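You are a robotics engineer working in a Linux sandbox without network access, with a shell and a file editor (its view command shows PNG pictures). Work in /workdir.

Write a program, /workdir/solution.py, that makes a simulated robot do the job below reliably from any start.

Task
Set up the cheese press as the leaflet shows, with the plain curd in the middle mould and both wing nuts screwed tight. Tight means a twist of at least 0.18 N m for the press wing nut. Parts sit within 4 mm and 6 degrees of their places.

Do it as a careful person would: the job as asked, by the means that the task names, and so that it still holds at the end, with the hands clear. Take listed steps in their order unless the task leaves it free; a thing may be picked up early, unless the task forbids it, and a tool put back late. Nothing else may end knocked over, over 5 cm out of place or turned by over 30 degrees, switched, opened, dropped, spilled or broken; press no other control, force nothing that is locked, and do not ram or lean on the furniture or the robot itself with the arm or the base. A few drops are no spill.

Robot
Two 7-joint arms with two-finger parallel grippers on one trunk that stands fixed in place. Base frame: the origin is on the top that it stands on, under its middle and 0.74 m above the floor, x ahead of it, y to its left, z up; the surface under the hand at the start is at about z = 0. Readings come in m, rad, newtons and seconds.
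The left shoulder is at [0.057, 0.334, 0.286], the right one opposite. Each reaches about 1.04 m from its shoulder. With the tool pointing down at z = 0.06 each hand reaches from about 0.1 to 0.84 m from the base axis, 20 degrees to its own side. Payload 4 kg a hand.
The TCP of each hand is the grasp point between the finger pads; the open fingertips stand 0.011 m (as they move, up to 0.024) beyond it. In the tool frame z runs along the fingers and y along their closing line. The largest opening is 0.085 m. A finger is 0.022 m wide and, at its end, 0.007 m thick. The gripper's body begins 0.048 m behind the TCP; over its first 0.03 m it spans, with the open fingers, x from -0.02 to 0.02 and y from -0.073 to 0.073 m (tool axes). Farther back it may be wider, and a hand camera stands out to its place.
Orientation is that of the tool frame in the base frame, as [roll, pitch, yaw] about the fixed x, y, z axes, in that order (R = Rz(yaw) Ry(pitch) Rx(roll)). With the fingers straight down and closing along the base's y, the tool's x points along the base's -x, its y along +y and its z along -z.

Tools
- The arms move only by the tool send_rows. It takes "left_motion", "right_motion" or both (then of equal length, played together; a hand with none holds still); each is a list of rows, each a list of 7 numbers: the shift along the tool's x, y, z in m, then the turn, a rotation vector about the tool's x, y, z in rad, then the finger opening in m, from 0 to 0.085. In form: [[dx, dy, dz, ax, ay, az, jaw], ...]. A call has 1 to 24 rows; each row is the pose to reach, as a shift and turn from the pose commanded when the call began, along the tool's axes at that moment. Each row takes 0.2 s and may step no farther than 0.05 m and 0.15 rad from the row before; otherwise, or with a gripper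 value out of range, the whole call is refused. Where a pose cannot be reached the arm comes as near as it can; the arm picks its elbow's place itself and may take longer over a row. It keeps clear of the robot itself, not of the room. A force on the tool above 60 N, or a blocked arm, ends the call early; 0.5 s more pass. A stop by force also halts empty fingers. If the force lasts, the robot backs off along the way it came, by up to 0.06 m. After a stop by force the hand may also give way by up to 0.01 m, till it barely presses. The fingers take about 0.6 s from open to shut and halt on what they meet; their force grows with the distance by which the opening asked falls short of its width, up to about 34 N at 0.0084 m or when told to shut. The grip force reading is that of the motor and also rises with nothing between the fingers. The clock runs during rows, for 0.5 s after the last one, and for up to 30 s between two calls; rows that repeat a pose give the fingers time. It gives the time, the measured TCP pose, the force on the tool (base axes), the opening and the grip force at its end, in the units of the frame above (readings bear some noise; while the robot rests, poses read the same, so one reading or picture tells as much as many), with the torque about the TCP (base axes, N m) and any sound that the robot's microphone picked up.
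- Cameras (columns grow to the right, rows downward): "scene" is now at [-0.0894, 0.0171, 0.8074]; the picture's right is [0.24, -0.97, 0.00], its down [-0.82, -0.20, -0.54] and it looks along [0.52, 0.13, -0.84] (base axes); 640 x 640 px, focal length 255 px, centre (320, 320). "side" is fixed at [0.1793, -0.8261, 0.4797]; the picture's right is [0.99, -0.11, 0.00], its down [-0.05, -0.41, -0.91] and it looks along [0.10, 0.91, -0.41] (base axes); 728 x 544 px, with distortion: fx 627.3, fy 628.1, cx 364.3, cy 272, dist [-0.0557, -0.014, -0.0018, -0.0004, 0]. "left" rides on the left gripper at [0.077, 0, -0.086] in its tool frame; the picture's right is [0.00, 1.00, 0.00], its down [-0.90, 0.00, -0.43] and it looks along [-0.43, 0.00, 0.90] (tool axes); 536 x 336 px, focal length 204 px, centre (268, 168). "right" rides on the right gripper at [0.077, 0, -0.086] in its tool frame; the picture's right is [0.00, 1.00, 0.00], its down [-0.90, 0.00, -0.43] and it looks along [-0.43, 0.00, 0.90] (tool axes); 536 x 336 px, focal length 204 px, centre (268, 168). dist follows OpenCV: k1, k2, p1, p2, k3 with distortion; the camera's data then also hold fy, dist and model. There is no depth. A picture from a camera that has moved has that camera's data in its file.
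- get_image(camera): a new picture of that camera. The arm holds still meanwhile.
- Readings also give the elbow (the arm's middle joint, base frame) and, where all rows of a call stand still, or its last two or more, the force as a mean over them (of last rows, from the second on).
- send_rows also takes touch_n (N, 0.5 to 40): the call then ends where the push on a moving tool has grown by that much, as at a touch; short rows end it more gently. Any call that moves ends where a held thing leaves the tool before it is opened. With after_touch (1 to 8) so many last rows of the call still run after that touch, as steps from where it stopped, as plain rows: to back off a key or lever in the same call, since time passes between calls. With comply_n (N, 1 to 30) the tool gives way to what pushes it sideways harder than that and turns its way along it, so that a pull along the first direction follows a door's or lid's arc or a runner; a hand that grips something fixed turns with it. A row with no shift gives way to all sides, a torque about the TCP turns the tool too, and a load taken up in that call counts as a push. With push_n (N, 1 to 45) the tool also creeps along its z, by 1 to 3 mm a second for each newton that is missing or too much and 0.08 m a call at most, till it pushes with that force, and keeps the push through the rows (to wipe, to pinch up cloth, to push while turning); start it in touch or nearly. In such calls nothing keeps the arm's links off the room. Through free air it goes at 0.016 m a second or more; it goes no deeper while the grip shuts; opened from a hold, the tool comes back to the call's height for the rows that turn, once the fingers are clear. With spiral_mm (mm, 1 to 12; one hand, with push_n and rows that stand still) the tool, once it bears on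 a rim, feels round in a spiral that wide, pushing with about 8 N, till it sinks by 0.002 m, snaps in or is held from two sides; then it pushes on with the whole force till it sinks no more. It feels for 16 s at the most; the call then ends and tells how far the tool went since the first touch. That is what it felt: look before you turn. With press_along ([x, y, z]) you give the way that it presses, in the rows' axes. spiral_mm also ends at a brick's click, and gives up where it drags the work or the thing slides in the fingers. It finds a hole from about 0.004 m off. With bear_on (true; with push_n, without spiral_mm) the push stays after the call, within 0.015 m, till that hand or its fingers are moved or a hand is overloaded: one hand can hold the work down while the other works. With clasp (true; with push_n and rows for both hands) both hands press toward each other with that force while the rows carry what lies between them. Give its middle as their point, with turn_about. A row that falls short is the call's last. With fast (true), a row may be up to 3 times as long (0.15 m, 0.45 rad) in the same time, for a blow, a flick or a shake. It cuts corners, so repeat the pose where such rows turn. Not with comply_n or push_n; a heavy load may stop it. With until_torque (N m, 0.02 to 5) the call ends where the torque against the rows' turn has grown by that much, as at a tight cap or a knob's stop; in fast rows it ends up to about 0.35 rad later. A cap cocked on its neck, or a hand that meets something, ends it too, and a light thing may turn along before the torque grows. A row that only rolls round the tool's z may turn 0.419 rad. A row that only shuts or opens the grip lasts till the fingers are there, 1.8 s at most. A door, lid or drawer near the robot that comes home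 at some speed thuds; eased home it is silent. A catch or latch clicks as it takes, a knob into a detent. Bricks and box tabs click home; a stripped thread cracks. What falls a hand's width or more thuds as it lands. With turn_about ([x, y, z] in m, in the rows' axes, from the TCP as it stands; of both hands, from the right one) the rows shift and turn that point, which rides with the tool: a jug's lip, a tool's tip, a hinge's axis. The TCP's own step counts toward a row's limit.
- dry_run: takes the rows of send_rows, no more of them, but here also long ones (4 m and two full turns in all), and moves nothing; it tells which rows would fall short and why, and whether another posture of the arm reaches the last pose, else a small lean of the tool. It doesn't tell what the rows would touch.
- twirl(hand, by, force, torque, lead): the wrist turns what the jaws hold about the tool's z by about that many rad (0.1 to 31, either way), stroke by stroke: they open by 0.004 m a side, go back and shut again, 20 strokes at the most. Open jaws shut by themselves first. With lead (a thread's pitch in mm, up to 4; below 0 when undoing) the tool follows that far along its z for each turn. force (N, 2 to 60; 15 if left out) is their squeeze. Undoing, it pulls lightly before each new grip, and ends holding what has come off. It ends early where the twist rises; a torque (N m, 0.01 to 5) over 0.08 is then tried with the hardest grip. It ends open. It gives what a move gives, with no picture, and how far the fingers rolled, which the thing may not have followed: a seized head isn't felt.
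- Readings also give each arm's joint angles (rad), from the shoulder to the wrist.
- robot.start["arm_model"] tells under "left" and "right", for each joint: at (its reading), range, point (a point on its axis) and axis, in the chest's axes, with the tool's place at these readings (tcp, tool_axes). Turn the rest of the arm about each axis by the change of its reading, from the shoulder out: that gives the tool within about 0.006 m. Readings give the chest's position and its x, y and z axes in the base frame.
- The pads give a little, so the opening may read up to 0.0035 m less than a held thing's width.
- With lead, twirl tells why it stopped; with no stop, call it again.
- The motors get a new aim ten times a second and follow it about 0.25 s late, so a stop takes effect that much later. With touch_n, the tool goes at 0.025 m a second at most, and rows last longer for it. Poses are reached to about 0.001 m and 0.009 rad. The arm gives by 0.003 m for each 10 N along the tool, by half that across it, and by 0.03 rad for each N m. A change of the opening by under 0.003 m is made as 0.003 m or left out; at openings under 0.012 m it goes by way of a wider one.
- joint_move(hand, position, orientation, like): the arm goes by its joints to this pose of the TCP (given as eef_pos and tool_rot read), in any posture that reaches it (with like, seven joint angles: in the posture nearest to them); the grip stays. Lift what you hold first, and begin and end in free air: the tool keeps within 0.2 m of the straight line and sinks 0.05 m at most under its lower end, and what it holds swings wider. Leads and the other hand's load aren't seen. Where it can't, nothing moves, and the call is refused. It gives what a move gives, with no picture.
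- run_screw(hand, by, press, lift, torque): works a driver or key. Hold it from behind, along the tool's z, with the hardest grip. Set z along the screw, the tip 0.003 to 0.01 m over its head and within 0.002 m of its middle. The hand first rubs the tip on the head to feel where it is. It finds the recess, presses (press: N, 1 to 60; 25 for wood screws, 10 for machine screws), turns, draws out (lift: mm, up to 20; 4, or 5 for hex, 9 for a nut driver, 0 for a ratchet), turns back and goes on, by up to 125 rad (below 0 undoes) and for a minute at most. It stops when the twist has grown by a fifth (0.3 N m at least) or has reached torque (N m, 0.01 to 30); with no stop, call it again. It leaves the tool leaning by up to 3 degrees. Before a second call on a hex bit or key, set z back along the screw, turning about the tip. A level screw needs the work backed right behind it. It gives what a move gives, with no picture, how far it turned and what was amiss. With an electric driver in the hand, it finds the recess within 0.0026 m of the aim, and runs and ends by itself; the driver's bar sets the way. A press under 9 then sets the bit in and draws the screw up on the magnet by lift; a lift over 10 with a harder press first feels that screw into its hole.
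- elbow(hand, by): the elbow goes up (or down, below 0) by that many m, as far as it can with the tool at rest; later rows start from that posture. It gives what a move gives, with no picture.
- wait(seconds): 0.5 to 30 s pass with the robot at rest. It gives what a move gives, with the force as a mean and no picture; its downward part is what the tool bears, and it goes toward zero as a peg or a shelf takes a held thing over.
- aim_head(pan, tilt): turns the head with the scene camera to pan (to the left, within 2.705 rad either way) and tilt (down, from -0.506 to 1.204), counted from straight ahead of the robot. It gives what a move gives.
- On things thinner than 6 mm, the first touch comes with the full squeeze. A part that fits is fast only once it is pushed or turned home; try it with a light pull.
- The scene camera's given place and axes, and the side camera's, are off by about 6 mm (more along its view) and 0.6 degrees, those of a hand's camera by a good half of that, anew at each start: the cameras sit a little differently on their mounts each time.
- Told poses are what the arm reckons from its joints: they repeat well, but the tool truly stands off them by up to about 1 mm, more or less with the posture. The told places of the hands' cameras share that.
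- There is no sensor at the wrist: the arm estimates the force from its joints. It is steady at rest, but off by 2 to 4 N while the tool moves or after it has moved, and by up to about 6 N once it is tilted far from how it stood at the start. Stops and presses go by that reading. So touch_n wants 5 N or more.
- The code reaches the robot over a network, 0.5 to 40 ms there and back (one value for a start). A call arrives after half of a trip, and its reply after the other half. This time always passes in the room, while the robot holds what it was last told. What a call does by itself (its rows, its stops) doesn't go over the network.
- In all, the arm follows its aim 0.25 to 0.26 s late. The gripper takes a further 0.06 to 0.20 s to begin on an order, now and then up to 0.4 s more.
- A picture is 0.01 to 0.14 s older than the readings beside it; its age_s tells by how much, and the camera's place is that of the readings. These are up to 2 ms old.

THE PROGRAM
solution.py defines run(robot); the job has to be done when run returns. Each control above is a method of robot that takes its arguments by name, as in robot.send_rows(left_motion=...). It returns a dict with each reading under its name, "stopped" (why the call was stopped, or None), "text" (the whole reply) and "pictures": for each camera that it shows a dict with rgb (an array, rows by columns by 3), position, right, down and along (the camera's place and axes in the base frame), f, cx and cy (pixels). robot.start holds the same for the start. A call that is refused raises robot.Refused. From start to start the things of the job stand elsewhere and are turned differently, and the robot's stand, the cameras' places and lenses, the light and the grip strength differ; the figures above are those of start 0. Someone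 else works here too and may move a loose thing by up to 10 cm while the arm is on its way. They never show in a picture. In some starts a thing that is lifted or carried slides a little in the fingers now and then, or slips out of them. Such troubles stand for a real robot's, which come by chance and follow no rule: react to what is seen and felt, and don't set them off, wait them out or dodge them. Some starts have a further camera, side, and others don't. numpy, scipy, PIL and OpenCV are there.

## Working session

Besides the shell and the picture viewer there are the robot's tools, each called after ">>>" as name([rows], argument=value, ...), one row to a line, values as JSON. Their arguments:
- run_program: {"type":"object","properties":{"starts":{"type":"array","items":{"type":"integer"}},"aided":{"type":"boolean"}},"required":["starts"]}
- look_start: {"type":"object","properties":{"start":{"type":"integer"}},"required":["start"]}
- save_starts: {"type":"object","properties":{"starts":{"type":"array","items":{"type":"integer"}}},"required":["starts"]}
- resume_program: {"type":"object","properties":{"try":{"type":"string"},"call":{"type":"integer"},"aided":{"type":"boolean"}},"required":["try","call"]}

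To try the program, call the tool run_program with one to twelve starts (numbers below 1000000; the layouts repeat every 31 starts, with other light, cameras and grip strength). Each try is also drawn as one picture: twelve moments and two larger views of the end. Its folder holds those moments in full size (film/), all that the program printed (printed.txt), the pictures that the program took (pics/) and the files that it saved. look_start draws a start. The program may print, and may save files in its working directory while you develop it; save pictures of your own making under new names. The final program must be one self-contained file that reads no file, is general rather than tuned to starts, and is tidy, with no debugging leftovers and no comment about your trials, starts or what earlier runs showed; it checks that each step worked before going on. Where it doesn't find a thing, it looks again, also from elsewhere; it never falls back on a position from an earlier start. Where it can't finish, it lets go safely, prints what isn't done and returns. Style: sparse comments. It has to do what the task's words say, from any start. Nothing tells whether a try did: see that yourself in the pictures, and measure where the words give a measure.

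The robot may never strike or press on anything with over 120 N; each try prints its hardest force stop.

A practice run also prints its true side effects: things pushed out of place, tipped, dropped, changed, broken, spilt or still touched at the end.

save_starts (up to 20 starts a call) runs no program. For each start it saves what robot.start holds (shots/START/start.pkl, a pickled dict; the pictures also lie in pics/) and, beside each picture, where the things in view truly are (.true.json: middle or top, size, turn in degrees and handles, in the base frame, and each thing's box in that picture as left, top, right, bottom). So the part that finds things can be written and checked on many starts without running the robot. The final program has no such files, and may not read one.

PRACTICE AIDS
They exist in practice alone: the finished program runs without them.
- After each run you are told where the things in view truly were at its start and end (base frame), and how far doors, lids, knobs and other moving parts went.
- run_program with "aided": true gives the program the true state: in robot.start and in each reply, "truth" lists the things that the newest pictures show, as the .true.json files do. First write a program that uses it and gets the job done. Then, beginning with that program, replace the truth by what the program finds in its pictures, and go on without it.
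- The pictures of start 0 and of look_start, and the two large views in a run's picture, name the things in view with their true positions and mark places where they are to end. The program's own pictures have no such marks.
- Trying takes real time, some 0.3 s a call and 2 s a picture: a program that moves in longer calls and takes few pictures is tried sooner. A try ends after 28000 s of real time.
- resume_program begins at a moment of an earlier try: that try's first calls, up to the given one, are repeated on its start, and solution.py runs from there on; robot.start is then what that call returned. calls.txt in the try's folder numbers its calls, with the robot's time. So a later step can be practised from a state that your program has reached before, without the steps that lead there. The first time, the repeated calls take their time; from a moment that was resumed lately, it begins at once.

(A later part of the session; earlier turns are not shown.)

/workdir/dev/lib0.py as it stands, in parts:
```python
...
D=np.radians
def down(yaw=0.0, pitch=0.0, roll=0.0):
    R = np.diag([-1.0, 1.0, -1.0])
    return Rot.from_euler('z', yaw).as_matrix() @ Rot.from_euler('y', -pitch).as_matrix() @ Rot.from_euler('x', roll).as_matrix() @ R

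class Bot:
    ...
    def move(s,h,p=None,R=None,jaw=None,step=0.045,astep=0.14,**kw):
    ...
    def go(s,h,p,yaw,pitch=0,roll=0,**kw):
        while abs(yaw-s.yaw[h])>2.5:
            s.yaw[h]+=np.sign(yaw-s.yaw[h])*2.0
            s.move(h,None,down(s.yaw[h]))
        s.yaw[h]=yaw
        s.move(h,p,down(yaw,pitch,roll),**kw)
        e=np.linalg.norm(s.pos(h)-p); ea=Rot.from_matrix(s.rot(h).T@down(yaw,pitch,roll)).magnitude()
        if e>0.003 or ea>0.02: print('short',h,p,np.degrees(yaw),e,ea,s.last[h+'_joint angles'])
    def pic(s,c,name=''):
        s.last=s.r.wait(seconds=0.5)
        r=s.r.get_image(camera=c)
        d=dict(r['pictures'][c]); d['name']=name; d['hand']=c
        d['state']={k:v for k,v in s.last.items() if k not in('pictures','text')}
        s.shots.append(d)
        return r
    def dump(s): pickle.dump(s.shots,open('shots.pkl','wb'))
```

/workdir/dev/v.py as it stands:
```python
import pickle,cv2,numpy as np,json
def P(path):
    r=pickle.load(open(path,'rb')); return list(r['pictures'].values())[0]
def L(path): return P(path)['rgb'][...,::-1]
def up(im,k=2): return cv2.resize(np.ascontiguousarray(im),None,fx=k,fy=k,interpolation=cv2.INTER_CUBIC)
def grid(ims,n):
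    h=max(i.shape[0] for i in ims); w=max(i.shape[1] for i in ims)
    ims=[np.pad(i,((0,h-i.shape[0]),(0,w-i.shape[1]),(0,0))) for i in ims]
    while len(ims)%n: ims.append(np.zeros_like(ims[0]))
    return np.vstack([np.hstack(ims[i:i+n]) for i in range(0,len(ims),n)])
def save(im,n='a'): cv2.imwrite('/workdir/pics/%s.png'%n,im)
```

>>> run_program(starts=[3])

```text
start 3: the program ran to its end; ended at 314 s after 305 calls; force stops 0; side effects: none; picture: runs/004_start3/film.png
truly, at the start (base frame, m): cheese press foot middle [0.38, 0.0, 0.088], turned -90.0 degrees; whey pan middle [0.495, 0.275, 0.014], turned -90.0 degrees; draining plate middle [0.405, 0.29, 0.016], turned -90.0 degrees; cheese mould middle [0.495, -0.21, 0.03], turned -90.0 degrees; chilli curd middle [0.404, -0.272, 0.021], turned 119.0 degrees; cheese follower middle [0.335, -0.21, 0.024], turned -90.0 degrees; cheese mould middle [0.495, -0.295, 0.03], turned -90.0 degrees; plain curd middle [0.423, -0.367, 0.021], turned -36.0 degrees; cheese follower middle [0.335, -0.295, 0.024], turned -90.0 degrees; cheese mould middle [0.495, -0.38, 0.03], turned -90.0 degrees; herb curd middle [0.415, -0.21, 0.021], turned -90.0 degrees; cheese follower middle [0.345, -0.375, 0.024], turned 175.0 degrees; wooden press bar middle [0.312, 0.27, 0.025], turned -90.0 degrees; red press bar middle [0.252, 0.27, 0.022], turned -90.0 degrees; press spring middle [0.151, -0.09, 0.012], turned -65.0 degrees; brass press washer middle [0.255, -0.196, 0.017], turned -90.0 degrees
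truly, at the end (base frame, m): cheese press foot middle [0.38, 0.0, 0.088], turned -90.0 degrees; whey pan middle [0.495, 0.275, 0.014], turned -90.0 degrees; draining plate middle [0.405, 0.29, 0.016], turned -90.0 degrees; cheese mould middle [0.495, -0.21, 0.03], turned -90.0 degrees; chilli curd middle [0.404, -0.272, 0.021], turned 119.0 degrees; cheese follower middle [0.335, -0.21, 0.024], turned -90.0 degrees; cheese mould middle [0.495, -0.295, 0.03], turned -90.0 degrees; plain curd middle [0.423, -0.367, 0.021], turned -36.0 degrees; cheese follower middle [0.335, -0.295, 0.024], turned -90.0 degrees; cheese mould middle [0.495, -0.38, 0.03], turned -90.0 degrees; herb curd middle [0.415, -0.21, 0.021], turned -90.0 degrees; cheese follower middle [0.345, -0.375, 0.024], turned 175.0 degrees; wooden press bar middle [0.312, 0.27, 0.025], turned -90.0 degrees; red press bar middle [0.252, 0.27, 0.022], turned -90.0 degrees; press spring middle [0.151, -0.09, 0.012], turned -65.0 degrees; brass press washer middle [0.255, -0.196, 0.017], turned -90.0 degrees
1089180987 [0.361, 1.161, -1.628, 1.325, 1.143, 2.049, 3.058]
right (0.34, 0.0, 0.22) 180 [0.361, 1.161, -1.627, 1.323, 1.143, 2.047, 3.058]
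short right (0.38, -0.02, 0.22) 270.0 0.019926364445126462 3.059045494487767 [0.361, 1.159, -1.627, 1.326, 1.141, 2.047, 3.054]
right (0.38, -0.02, 0.22) 270 [0.361, 1.159, -1.627, 1.326, 1.141, 2.047, 3.054]
short right (0.255, -0.135, 0.05) 90.0 0.006720863039818625 0.30899460511217214 [-0.337, 1.189, -1.496, 2.529, 1.592, 0.967, 2.477]
short right (0.255, -0.20600000000000002, 0.05) 90.0 0.009818350166906879 0.5099015527504899 [-0.382, 1.11, -1.501, 2.529, 1.396, 1.068, 2.606]
short right (0.151, -0.09999999999999999, 0.045) 90.0 0.009717509969122736 0.4969291327617387 [0.291, 1.141, -1.494, 2.531, 1.485, 1.133, 1.901]
short right (0.335, -0.305, 0.06) 90.0 0.008360023923410741 0.3889745808661314 [-0.702, 1.899, -2.25, 2.379, 1.325, 2.049, 3.06]
short right (0.495, -0.295, 0.075) 90.0 0.015161134522191932 0.4372065277140192 [-0.527, 1.709, -2.032, 1.785, 1.618, 2.049, 3.06]
short right (0.495, -0.305, 0.075) 90.0 0.018883061192507943 0.7474831973306211 [-0.527, 1.709, -2.032, 1.785, 1.618, 2.049, 3.06]
left (0.42, 0.0, 0.22) 10 [0.218, 0.667, -0.916, 1.471, 0.541, 1.269, 1.773]
left (0.42, 0.07, 0.22) 10 [0.023, 0.588, -0.96, 1.62, 0.51, 1.204, 1.881]
left (0.42, -0.07, 0.22) 10 [0.405, 0.763, -0.862, 1.271, 0.565, 1.353, 1.723]
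left (0.48, 0.0, 0.24) 10 [0.222, 0.747, -0.899, 1.246, 0.569, 1.405, 1.89]
left (0.36, 0.0, 0.22) 10 [0.115, 0.834, -1.016, 1.36, 0.281, 1.457, 1.906]
left (0.42, 0.0, 0.32) 10 [0.232, 0.593, -0.958, 1.241, 0.48, 1.536, 1.848]
left (0.38, 0.02, 0.22) 90 [0.361, 0.48, -0.599, 1.62, 0.286, 1.136, 0.545]
left (0.38, 0.02, 0.22) 90 [0.267, 0.686, -0.654, 1.363, 0.14, 1.438, 0.688]
left (0.38, 0.02, 0.22) 90 [0.574, 0.337, -0.503, 1.869, 0.6, 0.892, 0.162]
left (0.38, 0.0, 0.22) 90 [0.04, 0.419, -0.778, 1.836, 0.054, 0.752, 0.805]
left (0.34, 0.0, 0.22) 180 [0.688, 0.394, -0.244, 1.67, 0.101, 1.094, -0.962]
left (0.38, -0.02, 0.22) 270 [0.915, 0.464, 0.133, 1.545, -0.066, 1.136, -2.339]
short left (0.252, 0.38, 0.06) 29.999999999999996 0.041539619641975535 0.30899444181965213 [-1.059, 0.314, -0.934, 2.532, 0.565, 0.483, 1.948]
short left (0.252, 0.4, 0.06) 90.0 0.013228000604777718 0.26221765862306035 [-1.211, 1.025, -1.499, 2.534, 1.288, 1.091, 0.6]
short left (0.252, 0.39, 0.06) 90.0 0.05504080304646726 0.5568831793563339 [-1.346, 1.031, -1.503, 2.532, 1.314, 1.148, 0.459]
265.60227704048157
```

```bash
cd /workdir; head -c 3500 runs/004_start3/printed.txt; python3 -c "
import pickle,numpy as np
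for s in range(0,31,3):
    st=pickle.load(open(f'shots/{s}/start.pkl','rb'))
    print(s,st['left_tool_rot'],st['left_joint angles'],st['right_tool_rot'],st['right_joint angles'])
"
```

```text
{'stopped': None, 'text': "right hand would fall short: row 2 (row 2: the arm would meet the robot's body; short by 0.2 m and 0.0 rad; another posture of the arm reaches the last pose)", 'right hand would fall short': "row 2 (row 2: the arm would meet the robot's body; short by 0.2 m and 0.0 rad; another posture of the arm reaches the last pose)", 'pictures': {}}
right (0.42, 0.0, 0.22) 10 [0.127, 0.789, -1.176, 1.461, 0.731, 1.374, 1.977]
right (0.42, 0.07, 0.22) 10 [0.326, 0.859, -1.108, 1.267, 0.752, 1.443, 1.951]
right (0.42, -0.07, 0.22) 10 [-0.079, 0.724, -1.236, 1.616, 0.707, 1.319, 2.051]
right (0.48, 0.0, 0.24) 10 [0.154, 0.845, -1.138, 1.236, 0.749, 1.497, 2.129]
right (0.36, 0.0, 0.22) 10 [0.178, 0.969, -1.196, 1.244, 0.49, 1.667, 2.053]
right (0.42, 0.0, 0.32) 10 [0.155, 0.695, -1.215, 1.239, 0.651, 1.611, 2.072]
right (0.38, 0.02, 0.22) 90 [0.138, 1.002, -1.557, 1.506, 0.998, 1.592, 3.065]
right (0.38, 0.02, 0.22) 90 [0.194, 1.36, -1.939, 1.246, 1.1, 1.981, 3.063]
right (0.38, 0.02, 0.22) 90 [0.229, 1.051, -1.7, 1.763, 1.354, 1.737, 2.71]
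right (0.38, 0.0, 0.22) 90 [0.368, 1.086, -1.482, 1.288, 1.049, 1.972, 3.061]
short right (0.34, 0.0, 0.22) 180.0 0.03711145375756651 1.5166251089180987 [0.361, 1.161, -1.628, 1.325, 1.143, 2.049, 3.058]
right (0.34, 0.0, 0.22) 180 [0.361, 1.161, -1.627, 1.323, 1.143, 2.047, 3.058]
short right (0.38, -0.02, 0.22) 270.0 0.019926364445126462 3.059045494487767 [0.361, 1.159, -1.627, 1.326, 1.141, 2.047, 3.054]
right (0.38, -0.02, 0.22) 270 [0.361, 1.159, -1.627, 1.326, 1.141, 2.047, 3.054]
short right (0.255, -0.135, 0.05) 90.0 0.006720863039818625 0.30899460511217214 [-0.337, 1.189, -1.496, 2.529, 1.592, 0.967, 2.477]
short right (0.255, -0.20600000000000002, 0.05) 90.0 0.009818350166906879 0.5099015527504899 [-0.382, 1.11, -1.501, 2.529, 1.396, 1.068, 2.606]
short right (0.151, -0.09999999999999999, 0.045) 90.0 0.009717509969122736 0.4969291327617387 [0.291, 1.141, -1.494, 2.531, 1.485, 1.133, 1.901]
short right (0.335, -0.305, 0.06) 90.0 0.008360023923410741 0.3889745808661314 [-0.702, 1.899, -2.25, 2.379, 1.325, 2.049, 3.06]
short right (0.495, -0.295, 0.075) 90.0 0.015161134522191932 0.4372065277140192 [-0.527, 1.709, -2.032, 1.785, 1.618, 2.049, 3.06]
short right (0.495, -0.305, 0.075) 90.0 0.018883061192507943 0.7474831973306211 [-0.527, 1.709, -2.032, 1.785, 1.618, 2.049, 3.06]
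left (0.42, 0.0, 0.22) 10 [0.218, 0.667, -0.916, 1.471, 0.541, 1.269, 1.773]
left (0.42, 0.07, 0.22) 10 [0.023, 0.588, -0.96, 1.62, 0.51, 1.204, 1.881]
left (0.42, -0.07, 0.22) 10 [0.405, 0.763, -0.862, 1.271, 0.565, 1.353, 1.723]
left (0.48, 0.0, 0.24) 10 [0.222, 0.747, -0.899, 1.246, 0.569, 1.405, 1.89]
left (0.36, 0.0, 0.22) 10 [0.115, 0.834, -1.016, 1.36, 0.281, 1.457, 1.906]
left (0.42, 0.0, 0.32) 10 [0.232, 0.593, -0.958, 1.241, 0.48, 1.536, 1.848]
left (0.38, 0.02, 0.22) 90 [0.361, 0.48, -0.599, 1.62, 0.286, 1.136, 0.545]
left (0.38, 0.02, 0.22) 90 [0.267, 0.686, -0.654, 1.363, 0.14, 1.438, 0.688]
left (0.38, 0.02, 0.22) 90 [0.574, 0.337, -0.503, 1.869, 0.6, 0.892, 0.162]
left (0.38, 0.0, 0.22) 90 [0.04, 0.419, -0.778, 1.836, 0.054, 0.752, 0.805]
left (0.34, 0.0, 0.22) 180 [0.688, 0.394, -0.244, 1.67, 0.101, 1.094, -0.962]
left (0.38, -0.02, 0.22) 270 [0.915, 0.464, 0.133, 1.545, -0.066, 1.136, -2.339]
short left (0.252, 0.38, 0.06) 29.999999999999996 0.041539619641975535 0.30899444181965213 [-1.059, 0.314, -0.934, 2.532, 0.565, 0.483, 1.948]
short left (0.252, 0.4, 0.06) 90.0 0.013228000604777718 0.26220 [-3.142, 0.001, -3.14] [-0.665, 0.482, -1.143, 1.639, 0.452, 1.314, 2.588] [-3.142, 0.003, 3.138] [0.353, 0.471, -0.377, 1.445, 0.178, 1.257, 2.391]
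3 [-3.14, 0.0, -3.142] [-0.009, 0.387, -0.749, 1.408, 0.262, 1.445, 2.409] [3.138, 0.0, 3.138] [-0.778, 0.595, -1.473, 1.522, 0.59, 1.553, 2.454]
6 [3.141, 0.0, -3.141] [0.108, 0.337, -0.534, 1.426, 0.171, 1.426, 2.499] [3.141, 0.0, -3.141] [-0.424, 0.487, -0.998, 1.463, 0.41, 1.412, 2.555]
9 [-3.142, 0.0, 3.14] [0.314, 0.18, -0.401, 1.518, 0.07, 1.459, 2.424] [3.142, 0.002, 3.14] [-0.649, 0.56, -1.344, 1.45, 0.545, 1.552, 2.473]
12 [3.141, 0.0, -3.141] [0.195, 0.611, -0.553, 1.077, 0.307, 1.529, 2.464] [-3.141, -0.002, 3.14] [-0.89, 0.768, -1.618, 1.754, 0.77, 1.473, 2.297]
15 [-3.141, 0.0, -3.142] [-0.112, 0.323, -0.716, 1.592, 0.218, 1.309, 2.506] [-3.141, 0.0, -3.141] [0.215, 0.365, -0.45, 1.384, 0.157, 1.428, 2.48]
18 [3.14, -0.002, 3.141] [-0.014, 0.295, -0.595, 1.513, 0.168, 1.388, 2.55] [3.14, 0.0, 3.14] [-0.401, 0.56, -1.101, 1.408, 0.496, 1.47, 2.457]
21 [-3.14, 0.0, 3.139] [0.197, 0.405, -0.511, 1.426, 0.197, 1.361, 2.429] [-3.141, 0.0, 3.14] [-0.696, 0.695, -1.452, 1.614, 0.695, 1.461, 2.328]
24 [3.142, 0.001, 3.14] [0.124, 0.389, -0.52, 1.588, 0.202, 1.216, 2.463] [-3.142, 0.0, 3.14] [-0.623, 0.585, -1.333, 1.48, 0.567, 1.517, 2.44]
27 [-3.141, 0.0, 3.141] [-0.511, 0.623, -1.264, 1.48, 0.593, 1.468, 2.386] [3.14, 0.001, -3.141] [-0.007, 0.351, -0.654, 1.531, 0.216, 1.332, 2.473]
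30 [-3.14, 0.002, -3.142] [0.051, 0.424, -0.717, 1.417, 0.278, 1.401, 2.37] [3.142, 0.0, -3.141] [-0.812, 0.627, -1.522, 1.569, 0.627, 1.543, 2.424]
```

```bash
cd /workdir; cat >> dev/v.py <<'E'
def shots(run): return pickle.load(open('/workdir/runs/%s/shots.pkl'%run,'rb'))
def proj(s,p):
    d=np.asarray(p,float)-s['position']
    z=d@s['along']
    return np.stack([s['cx']+s['f']*(d@s['right'])/z, s['cy']+s['f']*(d@s['down'])/z],-1)
def crop(s,p,r=50,k=4,flip=True):
    u,v=np.round(proj(s,p)).astype(int)
    im=np.pad(s['rgb'][...,::-1],((300,300),(300,300),(0,0)))
    u=np.clip(u,-200,700);v=np.clip(v,-200,500)
    c=im[v-r+300:v+r+300,u-r+300:u+r+300]
    c=up(c[::-1,::-1] if flip else c,k)
    cv2.putText(c,s.get('name',''),(4,14),0,0.5,(0,255,255),1)
    return c
E
python3 -c "
from dev.v import *
S={s['name']:s for s in shots('004_start3') if s['hand']=='right'}
pp=dict(rod=(0.38,-0.128,0.155),nut=(0.255,-0.125,0.016),wash=(0.255,-0.196,0.017),spr=(0.151,-0.09,0.012),nut2=(0.232,0.065,0.016))
save(grid([crop(S[n+str(i)],p,40,4.4) for n,p in pp.items() for i in range(4)],4))
"
```

```text
(no output)
```

View /workdir/pics/a.png

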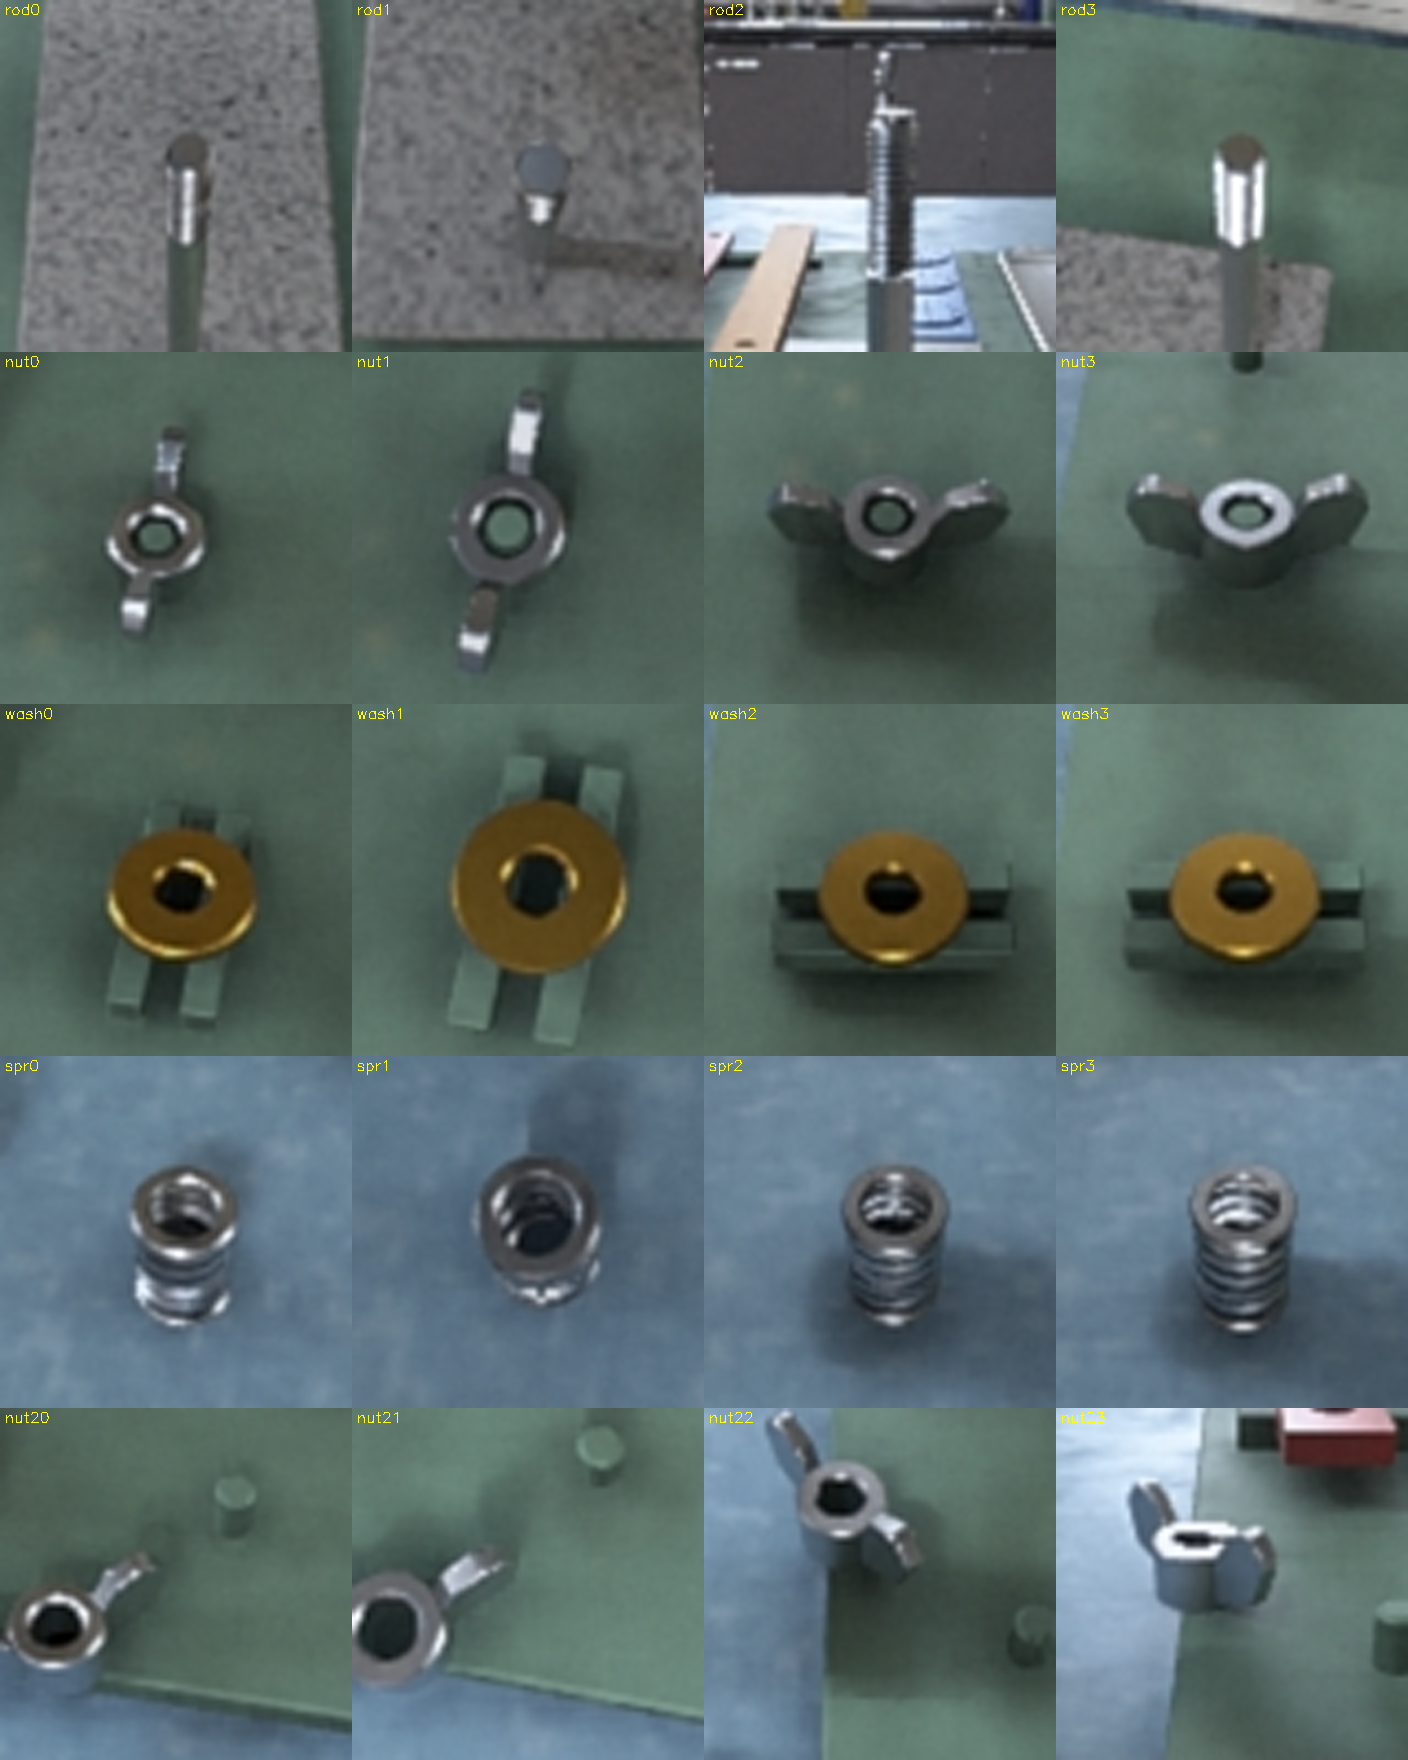

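```bash
cd /workdir; cat > dev/ba.py <<'E'
import numpy as np,cv2,pickle,sys
from scipy.spatial.transform import Rotation as Rot
from scipy.optimize import least_squares
from dev.v import *
def camRT(s,m):
    R=np.stack([s['right'],s['down'],s['along']],1)
    U,_,V=np.linalg.svd(R); R=U@V
    return R@Rot.from_rotvec(m[3:6]).as_matrix(), s['position']+R@m[:3]
def pr(s,m,P):
    R,t=camRT(s,m); d=(P-t)@R
    f=s['f']*(1+m[6]); q=d[...,:2]/d[...,2:]
    q=q*(1+m[7]*(q**2).sum(-1,keepdims=True))
    return q*f+[s['cx']+m[8],s['cy']+m[9]]
def ortho(s,m,x0,y0,nx,ny,res,z):
    X,Y=np.meshgrid(x0+np.arange(nx)*res,y0+np.arange(ny)*res,indexing='ij')
    uv=pr(s,m,np.stack([X,Y,np.full_like(X,z)],-1)).astype(np.float32)
    g=cv2.cvtColor(s['rgb'],cv2.COLOR_RGB2GRAY).astype(np.float32)
    im=cv2.remap(g,uv[...,0],uv[...,1],cv2.INTER_CUBIC)
    ok=(uv[...,0]>2)&(uv[...,0]<533)&(uv[...,1]>2)&(uv[...,1]<195)
    return im,ok
def match(S,m,z,fx,fy,sr):
    res=0.0005; x0,y0=fx-0.06,fy-0.16
    O=[]
    for s in S:
        im,ok=ortho(s,m,x0,y0,240,640,res,z)
        O.append((cv2.GaussianBlur(im,(0,0),1.5)-cv2.GaussianBlur(im,(0,0),8),ok))
    obs=[]
    h=24
    for i in range(len(S)):
      for j in range(i+1,len(S)):
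        for a in (55,120,185):
          for b in range(100,541,55):
            if not(O[i][1][a-h:a+h,b-h:b+h].all() and O[j][1][a-h:a+h,b-h:b+h].all()): continue
            r=cv2.matchTemplate(O[j][0][a-h-sr:a+h+sr,b-h-sr:b+h+sr],O[i][0][a-h:a+h,b-h:b+h],cv2.TM_CCOEFF_NORMED)
            _,mx,_,(u,v)=cv2.minMaxLoc(r)
            if mx<0.6 or not(0<u<2*sr and 0<v<2*sr): continue
            du=0.5*(r[v,u-1]-r[v,u+1])/(r[v,u-1]-2*mx+r[v,u+1]); dv=0.5*(r[v-1,u]-r[v+1,u])/(r[v-1,u]-2*mx+r[v+1,u])
            P=np.array([x0+(a-.5)*res,y0+(b-.5)*res,z]); Q=P+np.array([v+dv-sr,u+du-sr,0])*res
            obs.append((i,j,*pr(S[i],m,P),*pr(S[j],m,Q)))
    return np.array(obs)
def back(s,m,uv,z):
    R,t=camRT(s,m); q=(uv-[s['cx']+m[8],s['cy']+m[9]])/(s['f']*(1+m[6]))
    q0=q.copy()
    for _ in range(4): q=q0/(1+m[7]*(q**2).sum(-1,keepdims=True))
    d=np.concatenate([q,np.ones_like(q[...,:1])],-1)@R.T
    return t+d*((z-t[2])/d[...,2:])
def calib(S,fx=0.38,fy=0.0,free=0,verbose=True,zfix=None):
    m=np.zeros(10); z=0.028
    for sr in (28,8,5):
        obs=match(S,m,z,fx,fy,sr)
        def res(x):
            mm=x[:10]; A=np.zeros((len(obs),3)); B=A.copy()
            for k,s in enumerate(S):
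                a=obs[:,0]==k; A[a]=back(s,mm,obs[a,2:4],x[10])
                a=obs[:,1]==k; B[a]=back(s,mm,obs[a,4:6],x[10])
            return np.r_[(A-B)[:,:2].ravel()*1000, mm[6:]*(1e-3 if free else 1e5), (x[10]-zfix)*1e6 if zfix else 0]
        r=least_squares(res,np.r_[m,z],loss='soft_l1',f_scale=0.2,x_scale=np.r_[[1e-3]*8,1,1,1e-3]); m,z=r.x[:10],r.x[10]
    e=r.fun[:-5].reshape(-1,2)
    if verbose:
        print(len(obs),'t mm',np.round(m[:3]*1e3,2),'r deg',np.round(np.degrees(m[3:6]),3),'intr',np.round(m[6:],4),'z',round(z*1e3,2),'med err',np.round(np.median(np.abs(e)),3))
        print('  ',[tuple(np.round(np.median(np.r_[e[obs[:,0]==k],-e[obs[:,1]==k]],0),2).tolist()) for k in range(len(S))])
    return m,z
if __name__=='__main__':
    A=shots(sys.argv[1]); out={}
    for h in ('right','left'):
        S=[s for s in A if s['hand']==h and s['name'].startswith('cal')]
        out[h]=calib(S)[0]; calib(S,free=1)
    pickle.dump(out,open('runs/%s/mount.pkl'%sys.argv[1],'wb'))
E
python3 -m dev.ba 004_start3;  python3 -c "
from dev.v import *
S={s['name']:s for s in shots('004_start3') if s['hand']=='left'}
save(grid([up(S['jaw%d'%j]['rgb'][150:,130:406,::-1],2.3) for j in (85,70,55,40,25,0)],3))
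for j in (85,70,55,40,25,12,0): print(S['jaw%d'%j]['state']['left_grip_width'],S['jaw%d'%j]['state']['left_finger_force'])
"
```

```text
1142 t mm [ 2.14  2.84 -6.22] r deg [ 0.072 -0.058 -0.06 ] intr [ 0. -0. -0. -0.] z 32.32 med err 0.146
   [(-0.01, -0.05), (-0.07, 0.05), (0.1, 0.18), (0.2, 0.03), (0.03, 0.03), (-0.08, -0.12), (0.26, 0.36), (-0.09, -0.27), (0.03, -0.21), (-0.0, 0.04), (-0.12, 0.24), (-0.05, -0.09)]
1142 t mm [ 2.06  3.35 -8.23] r deg [ 0.324 -0.144 -0.069] intr [ 0.0081  0.0041 -0.3723 -0.535 ] z 32.34 med err 0.143
   [(-0.03, -0.06), (-0.09, 0.03), (0.13, 0.13), (0.17, 0.01), (-0.04, 0.13), (-0.03, -0.07), (0.26, 0.33), (-0.06, -0.26), (0.04, -0.18), (0.0, 0.06), (-0.12, 0.25), (-0.05, -0.08)]
1315 t mm [ 3.95 -0.97 -5.83] r deg [-0.058 -0.141 -0.033] intr [ 0. -0. -0. -0.] z 32.05 med err 0.116
   [(-0.03, -0.06), (0.09, 0.11), (-0.35, -0.03), (-0.01, 0.16), (-0.05, -0.39), (-0.09, -0.02), (0.03, 0.2), (-0.03, 0.05), (-0.0, -0.06), (0.33, 0.1), (0.08, -0.02), (0.04, -0.18)]
1315 t mm [ 3.71 -0.77 -6.8 ] r deg [ 0.06  -0.255 -0.047] intr [ 4.300e-03  6.000e-04 -6.253e-01 -2.799e-01] z 32.06 med err 0.101
   [(-0.03, -0.1), (0.06, 0.06), (-0.31, -0.09), (-0.03, 0.12), (-0.09, -0.27), (-0.05, 0.08), (-0.01, 0.18), (-0.02, -0.0), (0.01, -0.07), (0.27, 0.12), (0.05, -0.02), (0.06, -0.17)]
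0.0852 0.0
0.0704 0.0
0.0552 0.0
0.0404 0.1
0.0252 0.0
0.0124 0.0
0.0 23.7
```

View /workdir/pics/a.png

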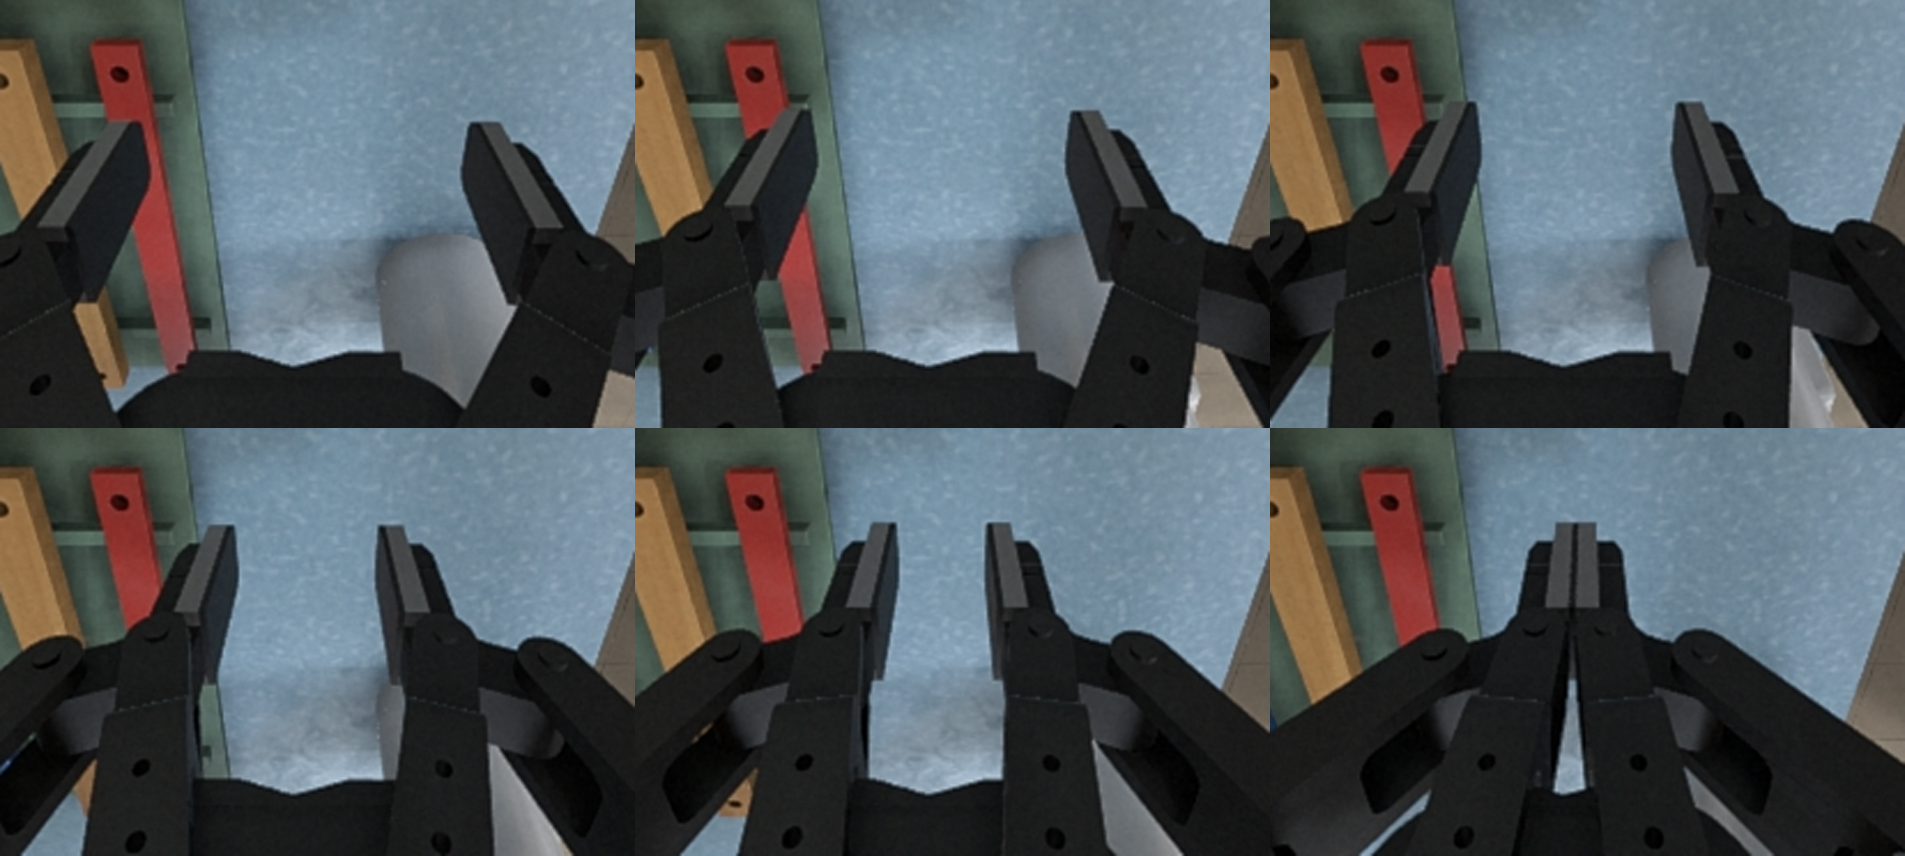

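```bash
cd /workdir; cat > dev/kin.py <<'E'
import pickle,numpy as np
from scipy.spatial.transform import Rotation as Rot
st=pickle.load(open('shots/0/start.pkl','rb'))
def fk(M,q):
    R=np.eye(3); t=np.zeros(3); pts=[];ax=[]
    for p,a,dq in zip(M['point'],M['axis'],np.array(q)-M['at']):
        p=np.array(p);a=np.array(a)/np.linalg.norm(a)
        pts.append(R@p+t); ax.append(R@a)
        r=Rot.from_rotvec(a*dq).as_matrix()
        t=t+R@(p-r@p); R=R@r
    return R@M['tcp']+t,R@np.array(M['tool_axes']).T,np.array(pts),np.array(ax)
if __name__=='__main__':
  np.set_printoptions(precision=4,suppress=True)
  for h in ('left','right'):
    M=st['arm_model'][h]
    p,R,pts,ax=fk(M,np.zeros(7)); print(h,p);print(R);print(np.hstack([pts,ax]))
    for j4 in (0.035,2.53):
        p,R,pts,ax=fk(M,[0,0,0,j4,0,0,0]); print(np.linalg.norm(pts[5]-pts[1]))
E
python3 -m dev.kin; python3 -c "
from dev.v import *
S={s['name']:s for s in shots('004_start3')}
pp=dict(lug=(0.495,0.39,0.012),plate=(0.405,0.35,0.02),fol=(0.335,-0.295,0.024),mould=(0.495,-0.295,0.03))
ims=[crop(S[n],pp[n[:-1]],70,2.7) for n in ('lug0','lug1','lug4','lug5','plate1','plate4','fol0','fol3','mould0','mould1')]
ims+=[crop(S['wb1'],(0.312,0.39,0.03),70,2.7),crop(S['wb5'],(0.312,0.39,0.03),70,2.7)]
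save(grid(ims,4))
"
```

```text
left [0.0601 0.3284 1.0446]
[[-1.      0.0001  0.0001]
 [-0.0001 -1.     -0.0001]
 [ 0.0001 -0.0001  1.    ]]
[[ 0.06    0.33   -0.1283  0.      0.     -1.    ]
 [ 0.06    0.3353  0.     -0.0001  1.      0.    ]
 [ 0.06    0.3418  0.2104  0.0001  0.      1.    ]
 [ 0.0601  0.3353  0.4208 -0.0001  1.      0.0001]
 [ 0.0601  0.3289  0.6292  0.0001 -0.0001  1.    ]
 [ 0.06    0.3287  0.7351  0.0001  1.      0.0001]
 [ 0.0601  0.3285  0.9026  0.0001 -0.0001  1.    ]]
0.7350286025443677
0.24366534614877697
right [ 0.0599 -0.3287  1.0447]
[[-1.     -0.0001 -0.0001]
 [ 0.0001 -1.     -0.    ]
 [-0.0001 -0.0001  1.    ]]
[[ 0.06   -0.33   -0.1283  0.      0.      1.    ]
 [ 0.0601 -0.3353 -0.      0.      1.      0.    ]
 [ 0.06   -0.3418  0.2104 -0.     -0.     -1.    ]
 [ 0.06   -0.3354  0.4207  0.0001  1.      0.    ]
 [ 0.0599 -0.329   0.6292  0.0001 -0.     -1.    ]
 [ 0.0599 -0.3288  0.7352  0.0001  1.      0.    ]
 [ 0.0599 -0.3287  0.9027  0.0001  0.     -1.    ]]
0.7350873689855706
0.24349525564127078
```

View /workdir/pics/a.png

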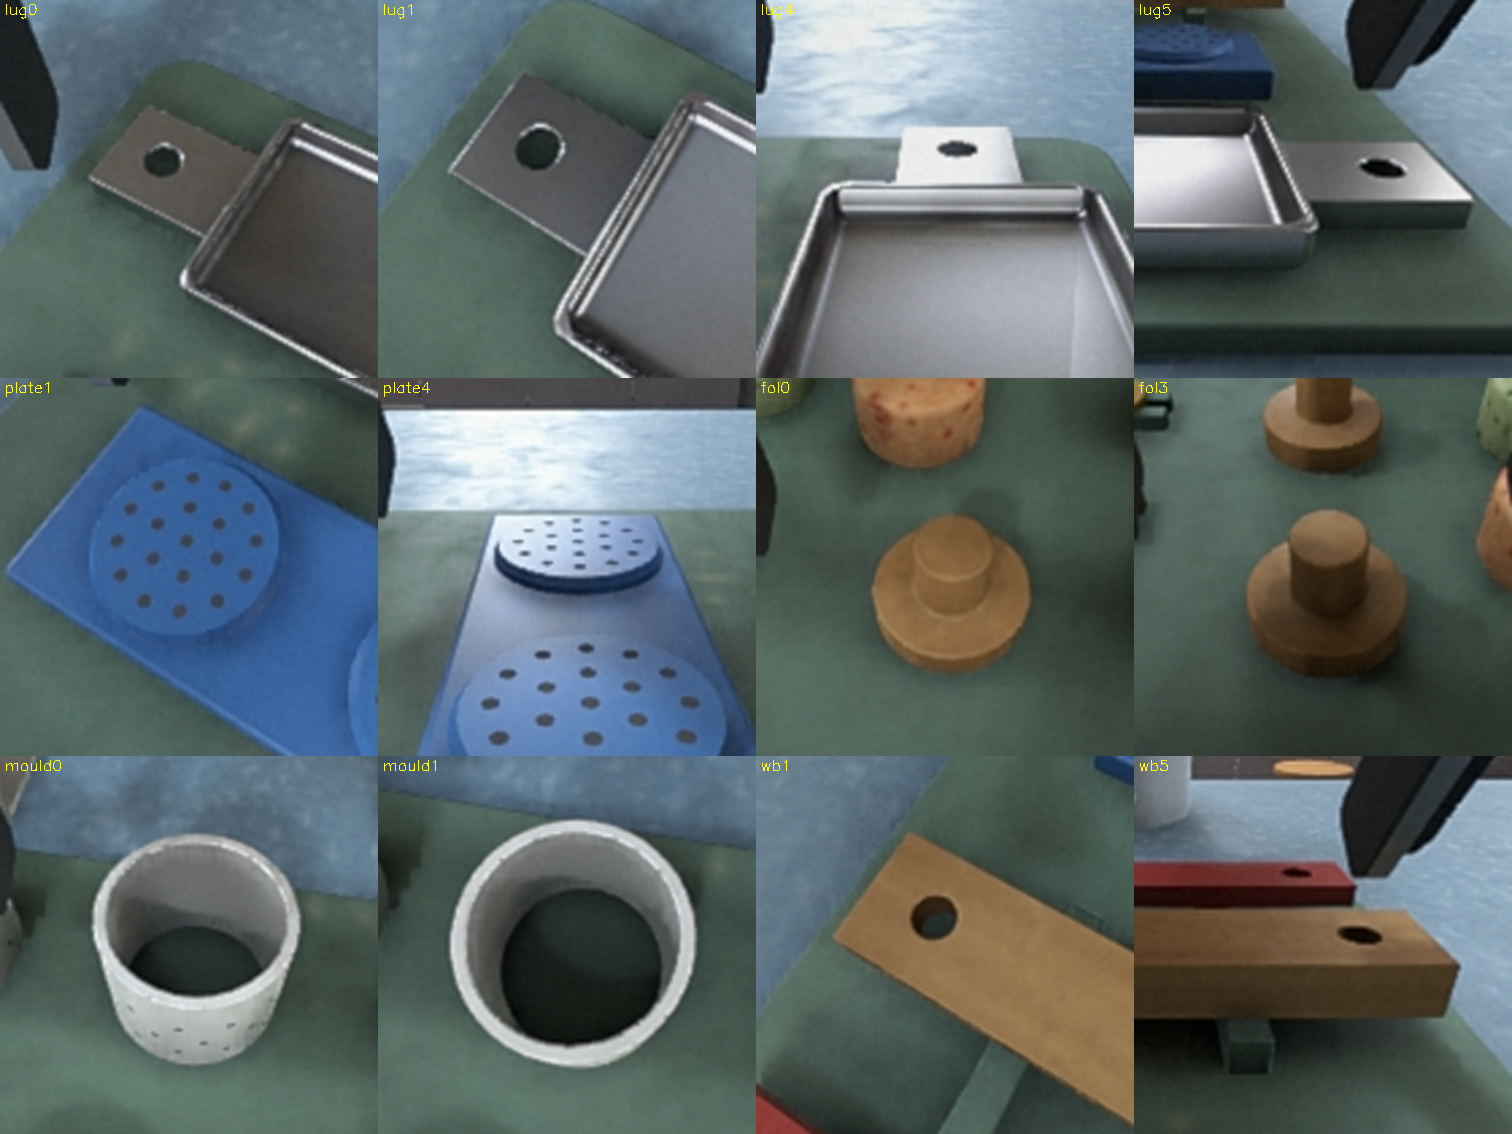

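```bash
cd /workdir; cat dev/lib0.py > solution.py; cat >> solution.py <<'E'

CAM=np.array([0.077,0,-0.086])
def run(robot):
    b=Bot(robot)
    t=time.time()
    T=robot.start['truth']
    F=np.array([x for x in T if x['name']=='cheese press foot'][0]['centre'])*[1,1,0]
    def cam(h,c,yaw,pitch,name):
        b.go(h,np.array(c)-down(D(yaw),D(pitch))@CAM,D(yaw),D(pitch)); b.pic(h,name)
    park={'left':[0.40,0.42,0.30],'right':[0.40,-0.42,0.30]}
    b.go('left',park['left'],0.3)
    for h in ('right','left'):
        sg=1 if h=='left' else -1
        for i,(x,y,pi) in enumerate([(0.46,0.36,-15),(0.46,0.11,-15),(0.26,0.08,-25),(0.28,0.30,-25)]):
            cam(h,(x,sg*y,0.335),0,pi,'sur%d'%i)
        cam(h,(0.24,sg*0.12,0.335),0,-25,'jaw85')
        for j in (0.055,0.025):
            b.move(h,jaw=j); b.pic(h,'jaw%d'%(j*1000))
        b.move(h,jaw=0.085)
        for i,(p,yaw,pi,ro) in enumerate([((0.04,0.0,0.22),0,0,0),((0.0,0.0,0.22),90,0,0),((0.0,0.12,0.22),90,-25,0),((0.0,-0.09,0.22),90,-25,0),((0.0,0.0,0.30),90,-25,0),((0.05,0.0,0.22),90,0,20),((-0.05,0.0,0.22),90,0,-20),((-0.04,0.0,0.22),180,0,0)]):
            b.go(h,F+np.array(p)*[1,sg,1],D(yaw*sg),D(pi),D(ro*sg)); b.pic(h,'cal%d'%i)
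        b.go(h,F+[0,0,0.25],D(90*sg))
        b.go(h,park[h],0.3*sg)
    pickle.dump(T,open('truth.pkl','wb'))
    b.dump()
    print(time.time()-t)
E
```

```text
(no output)
```

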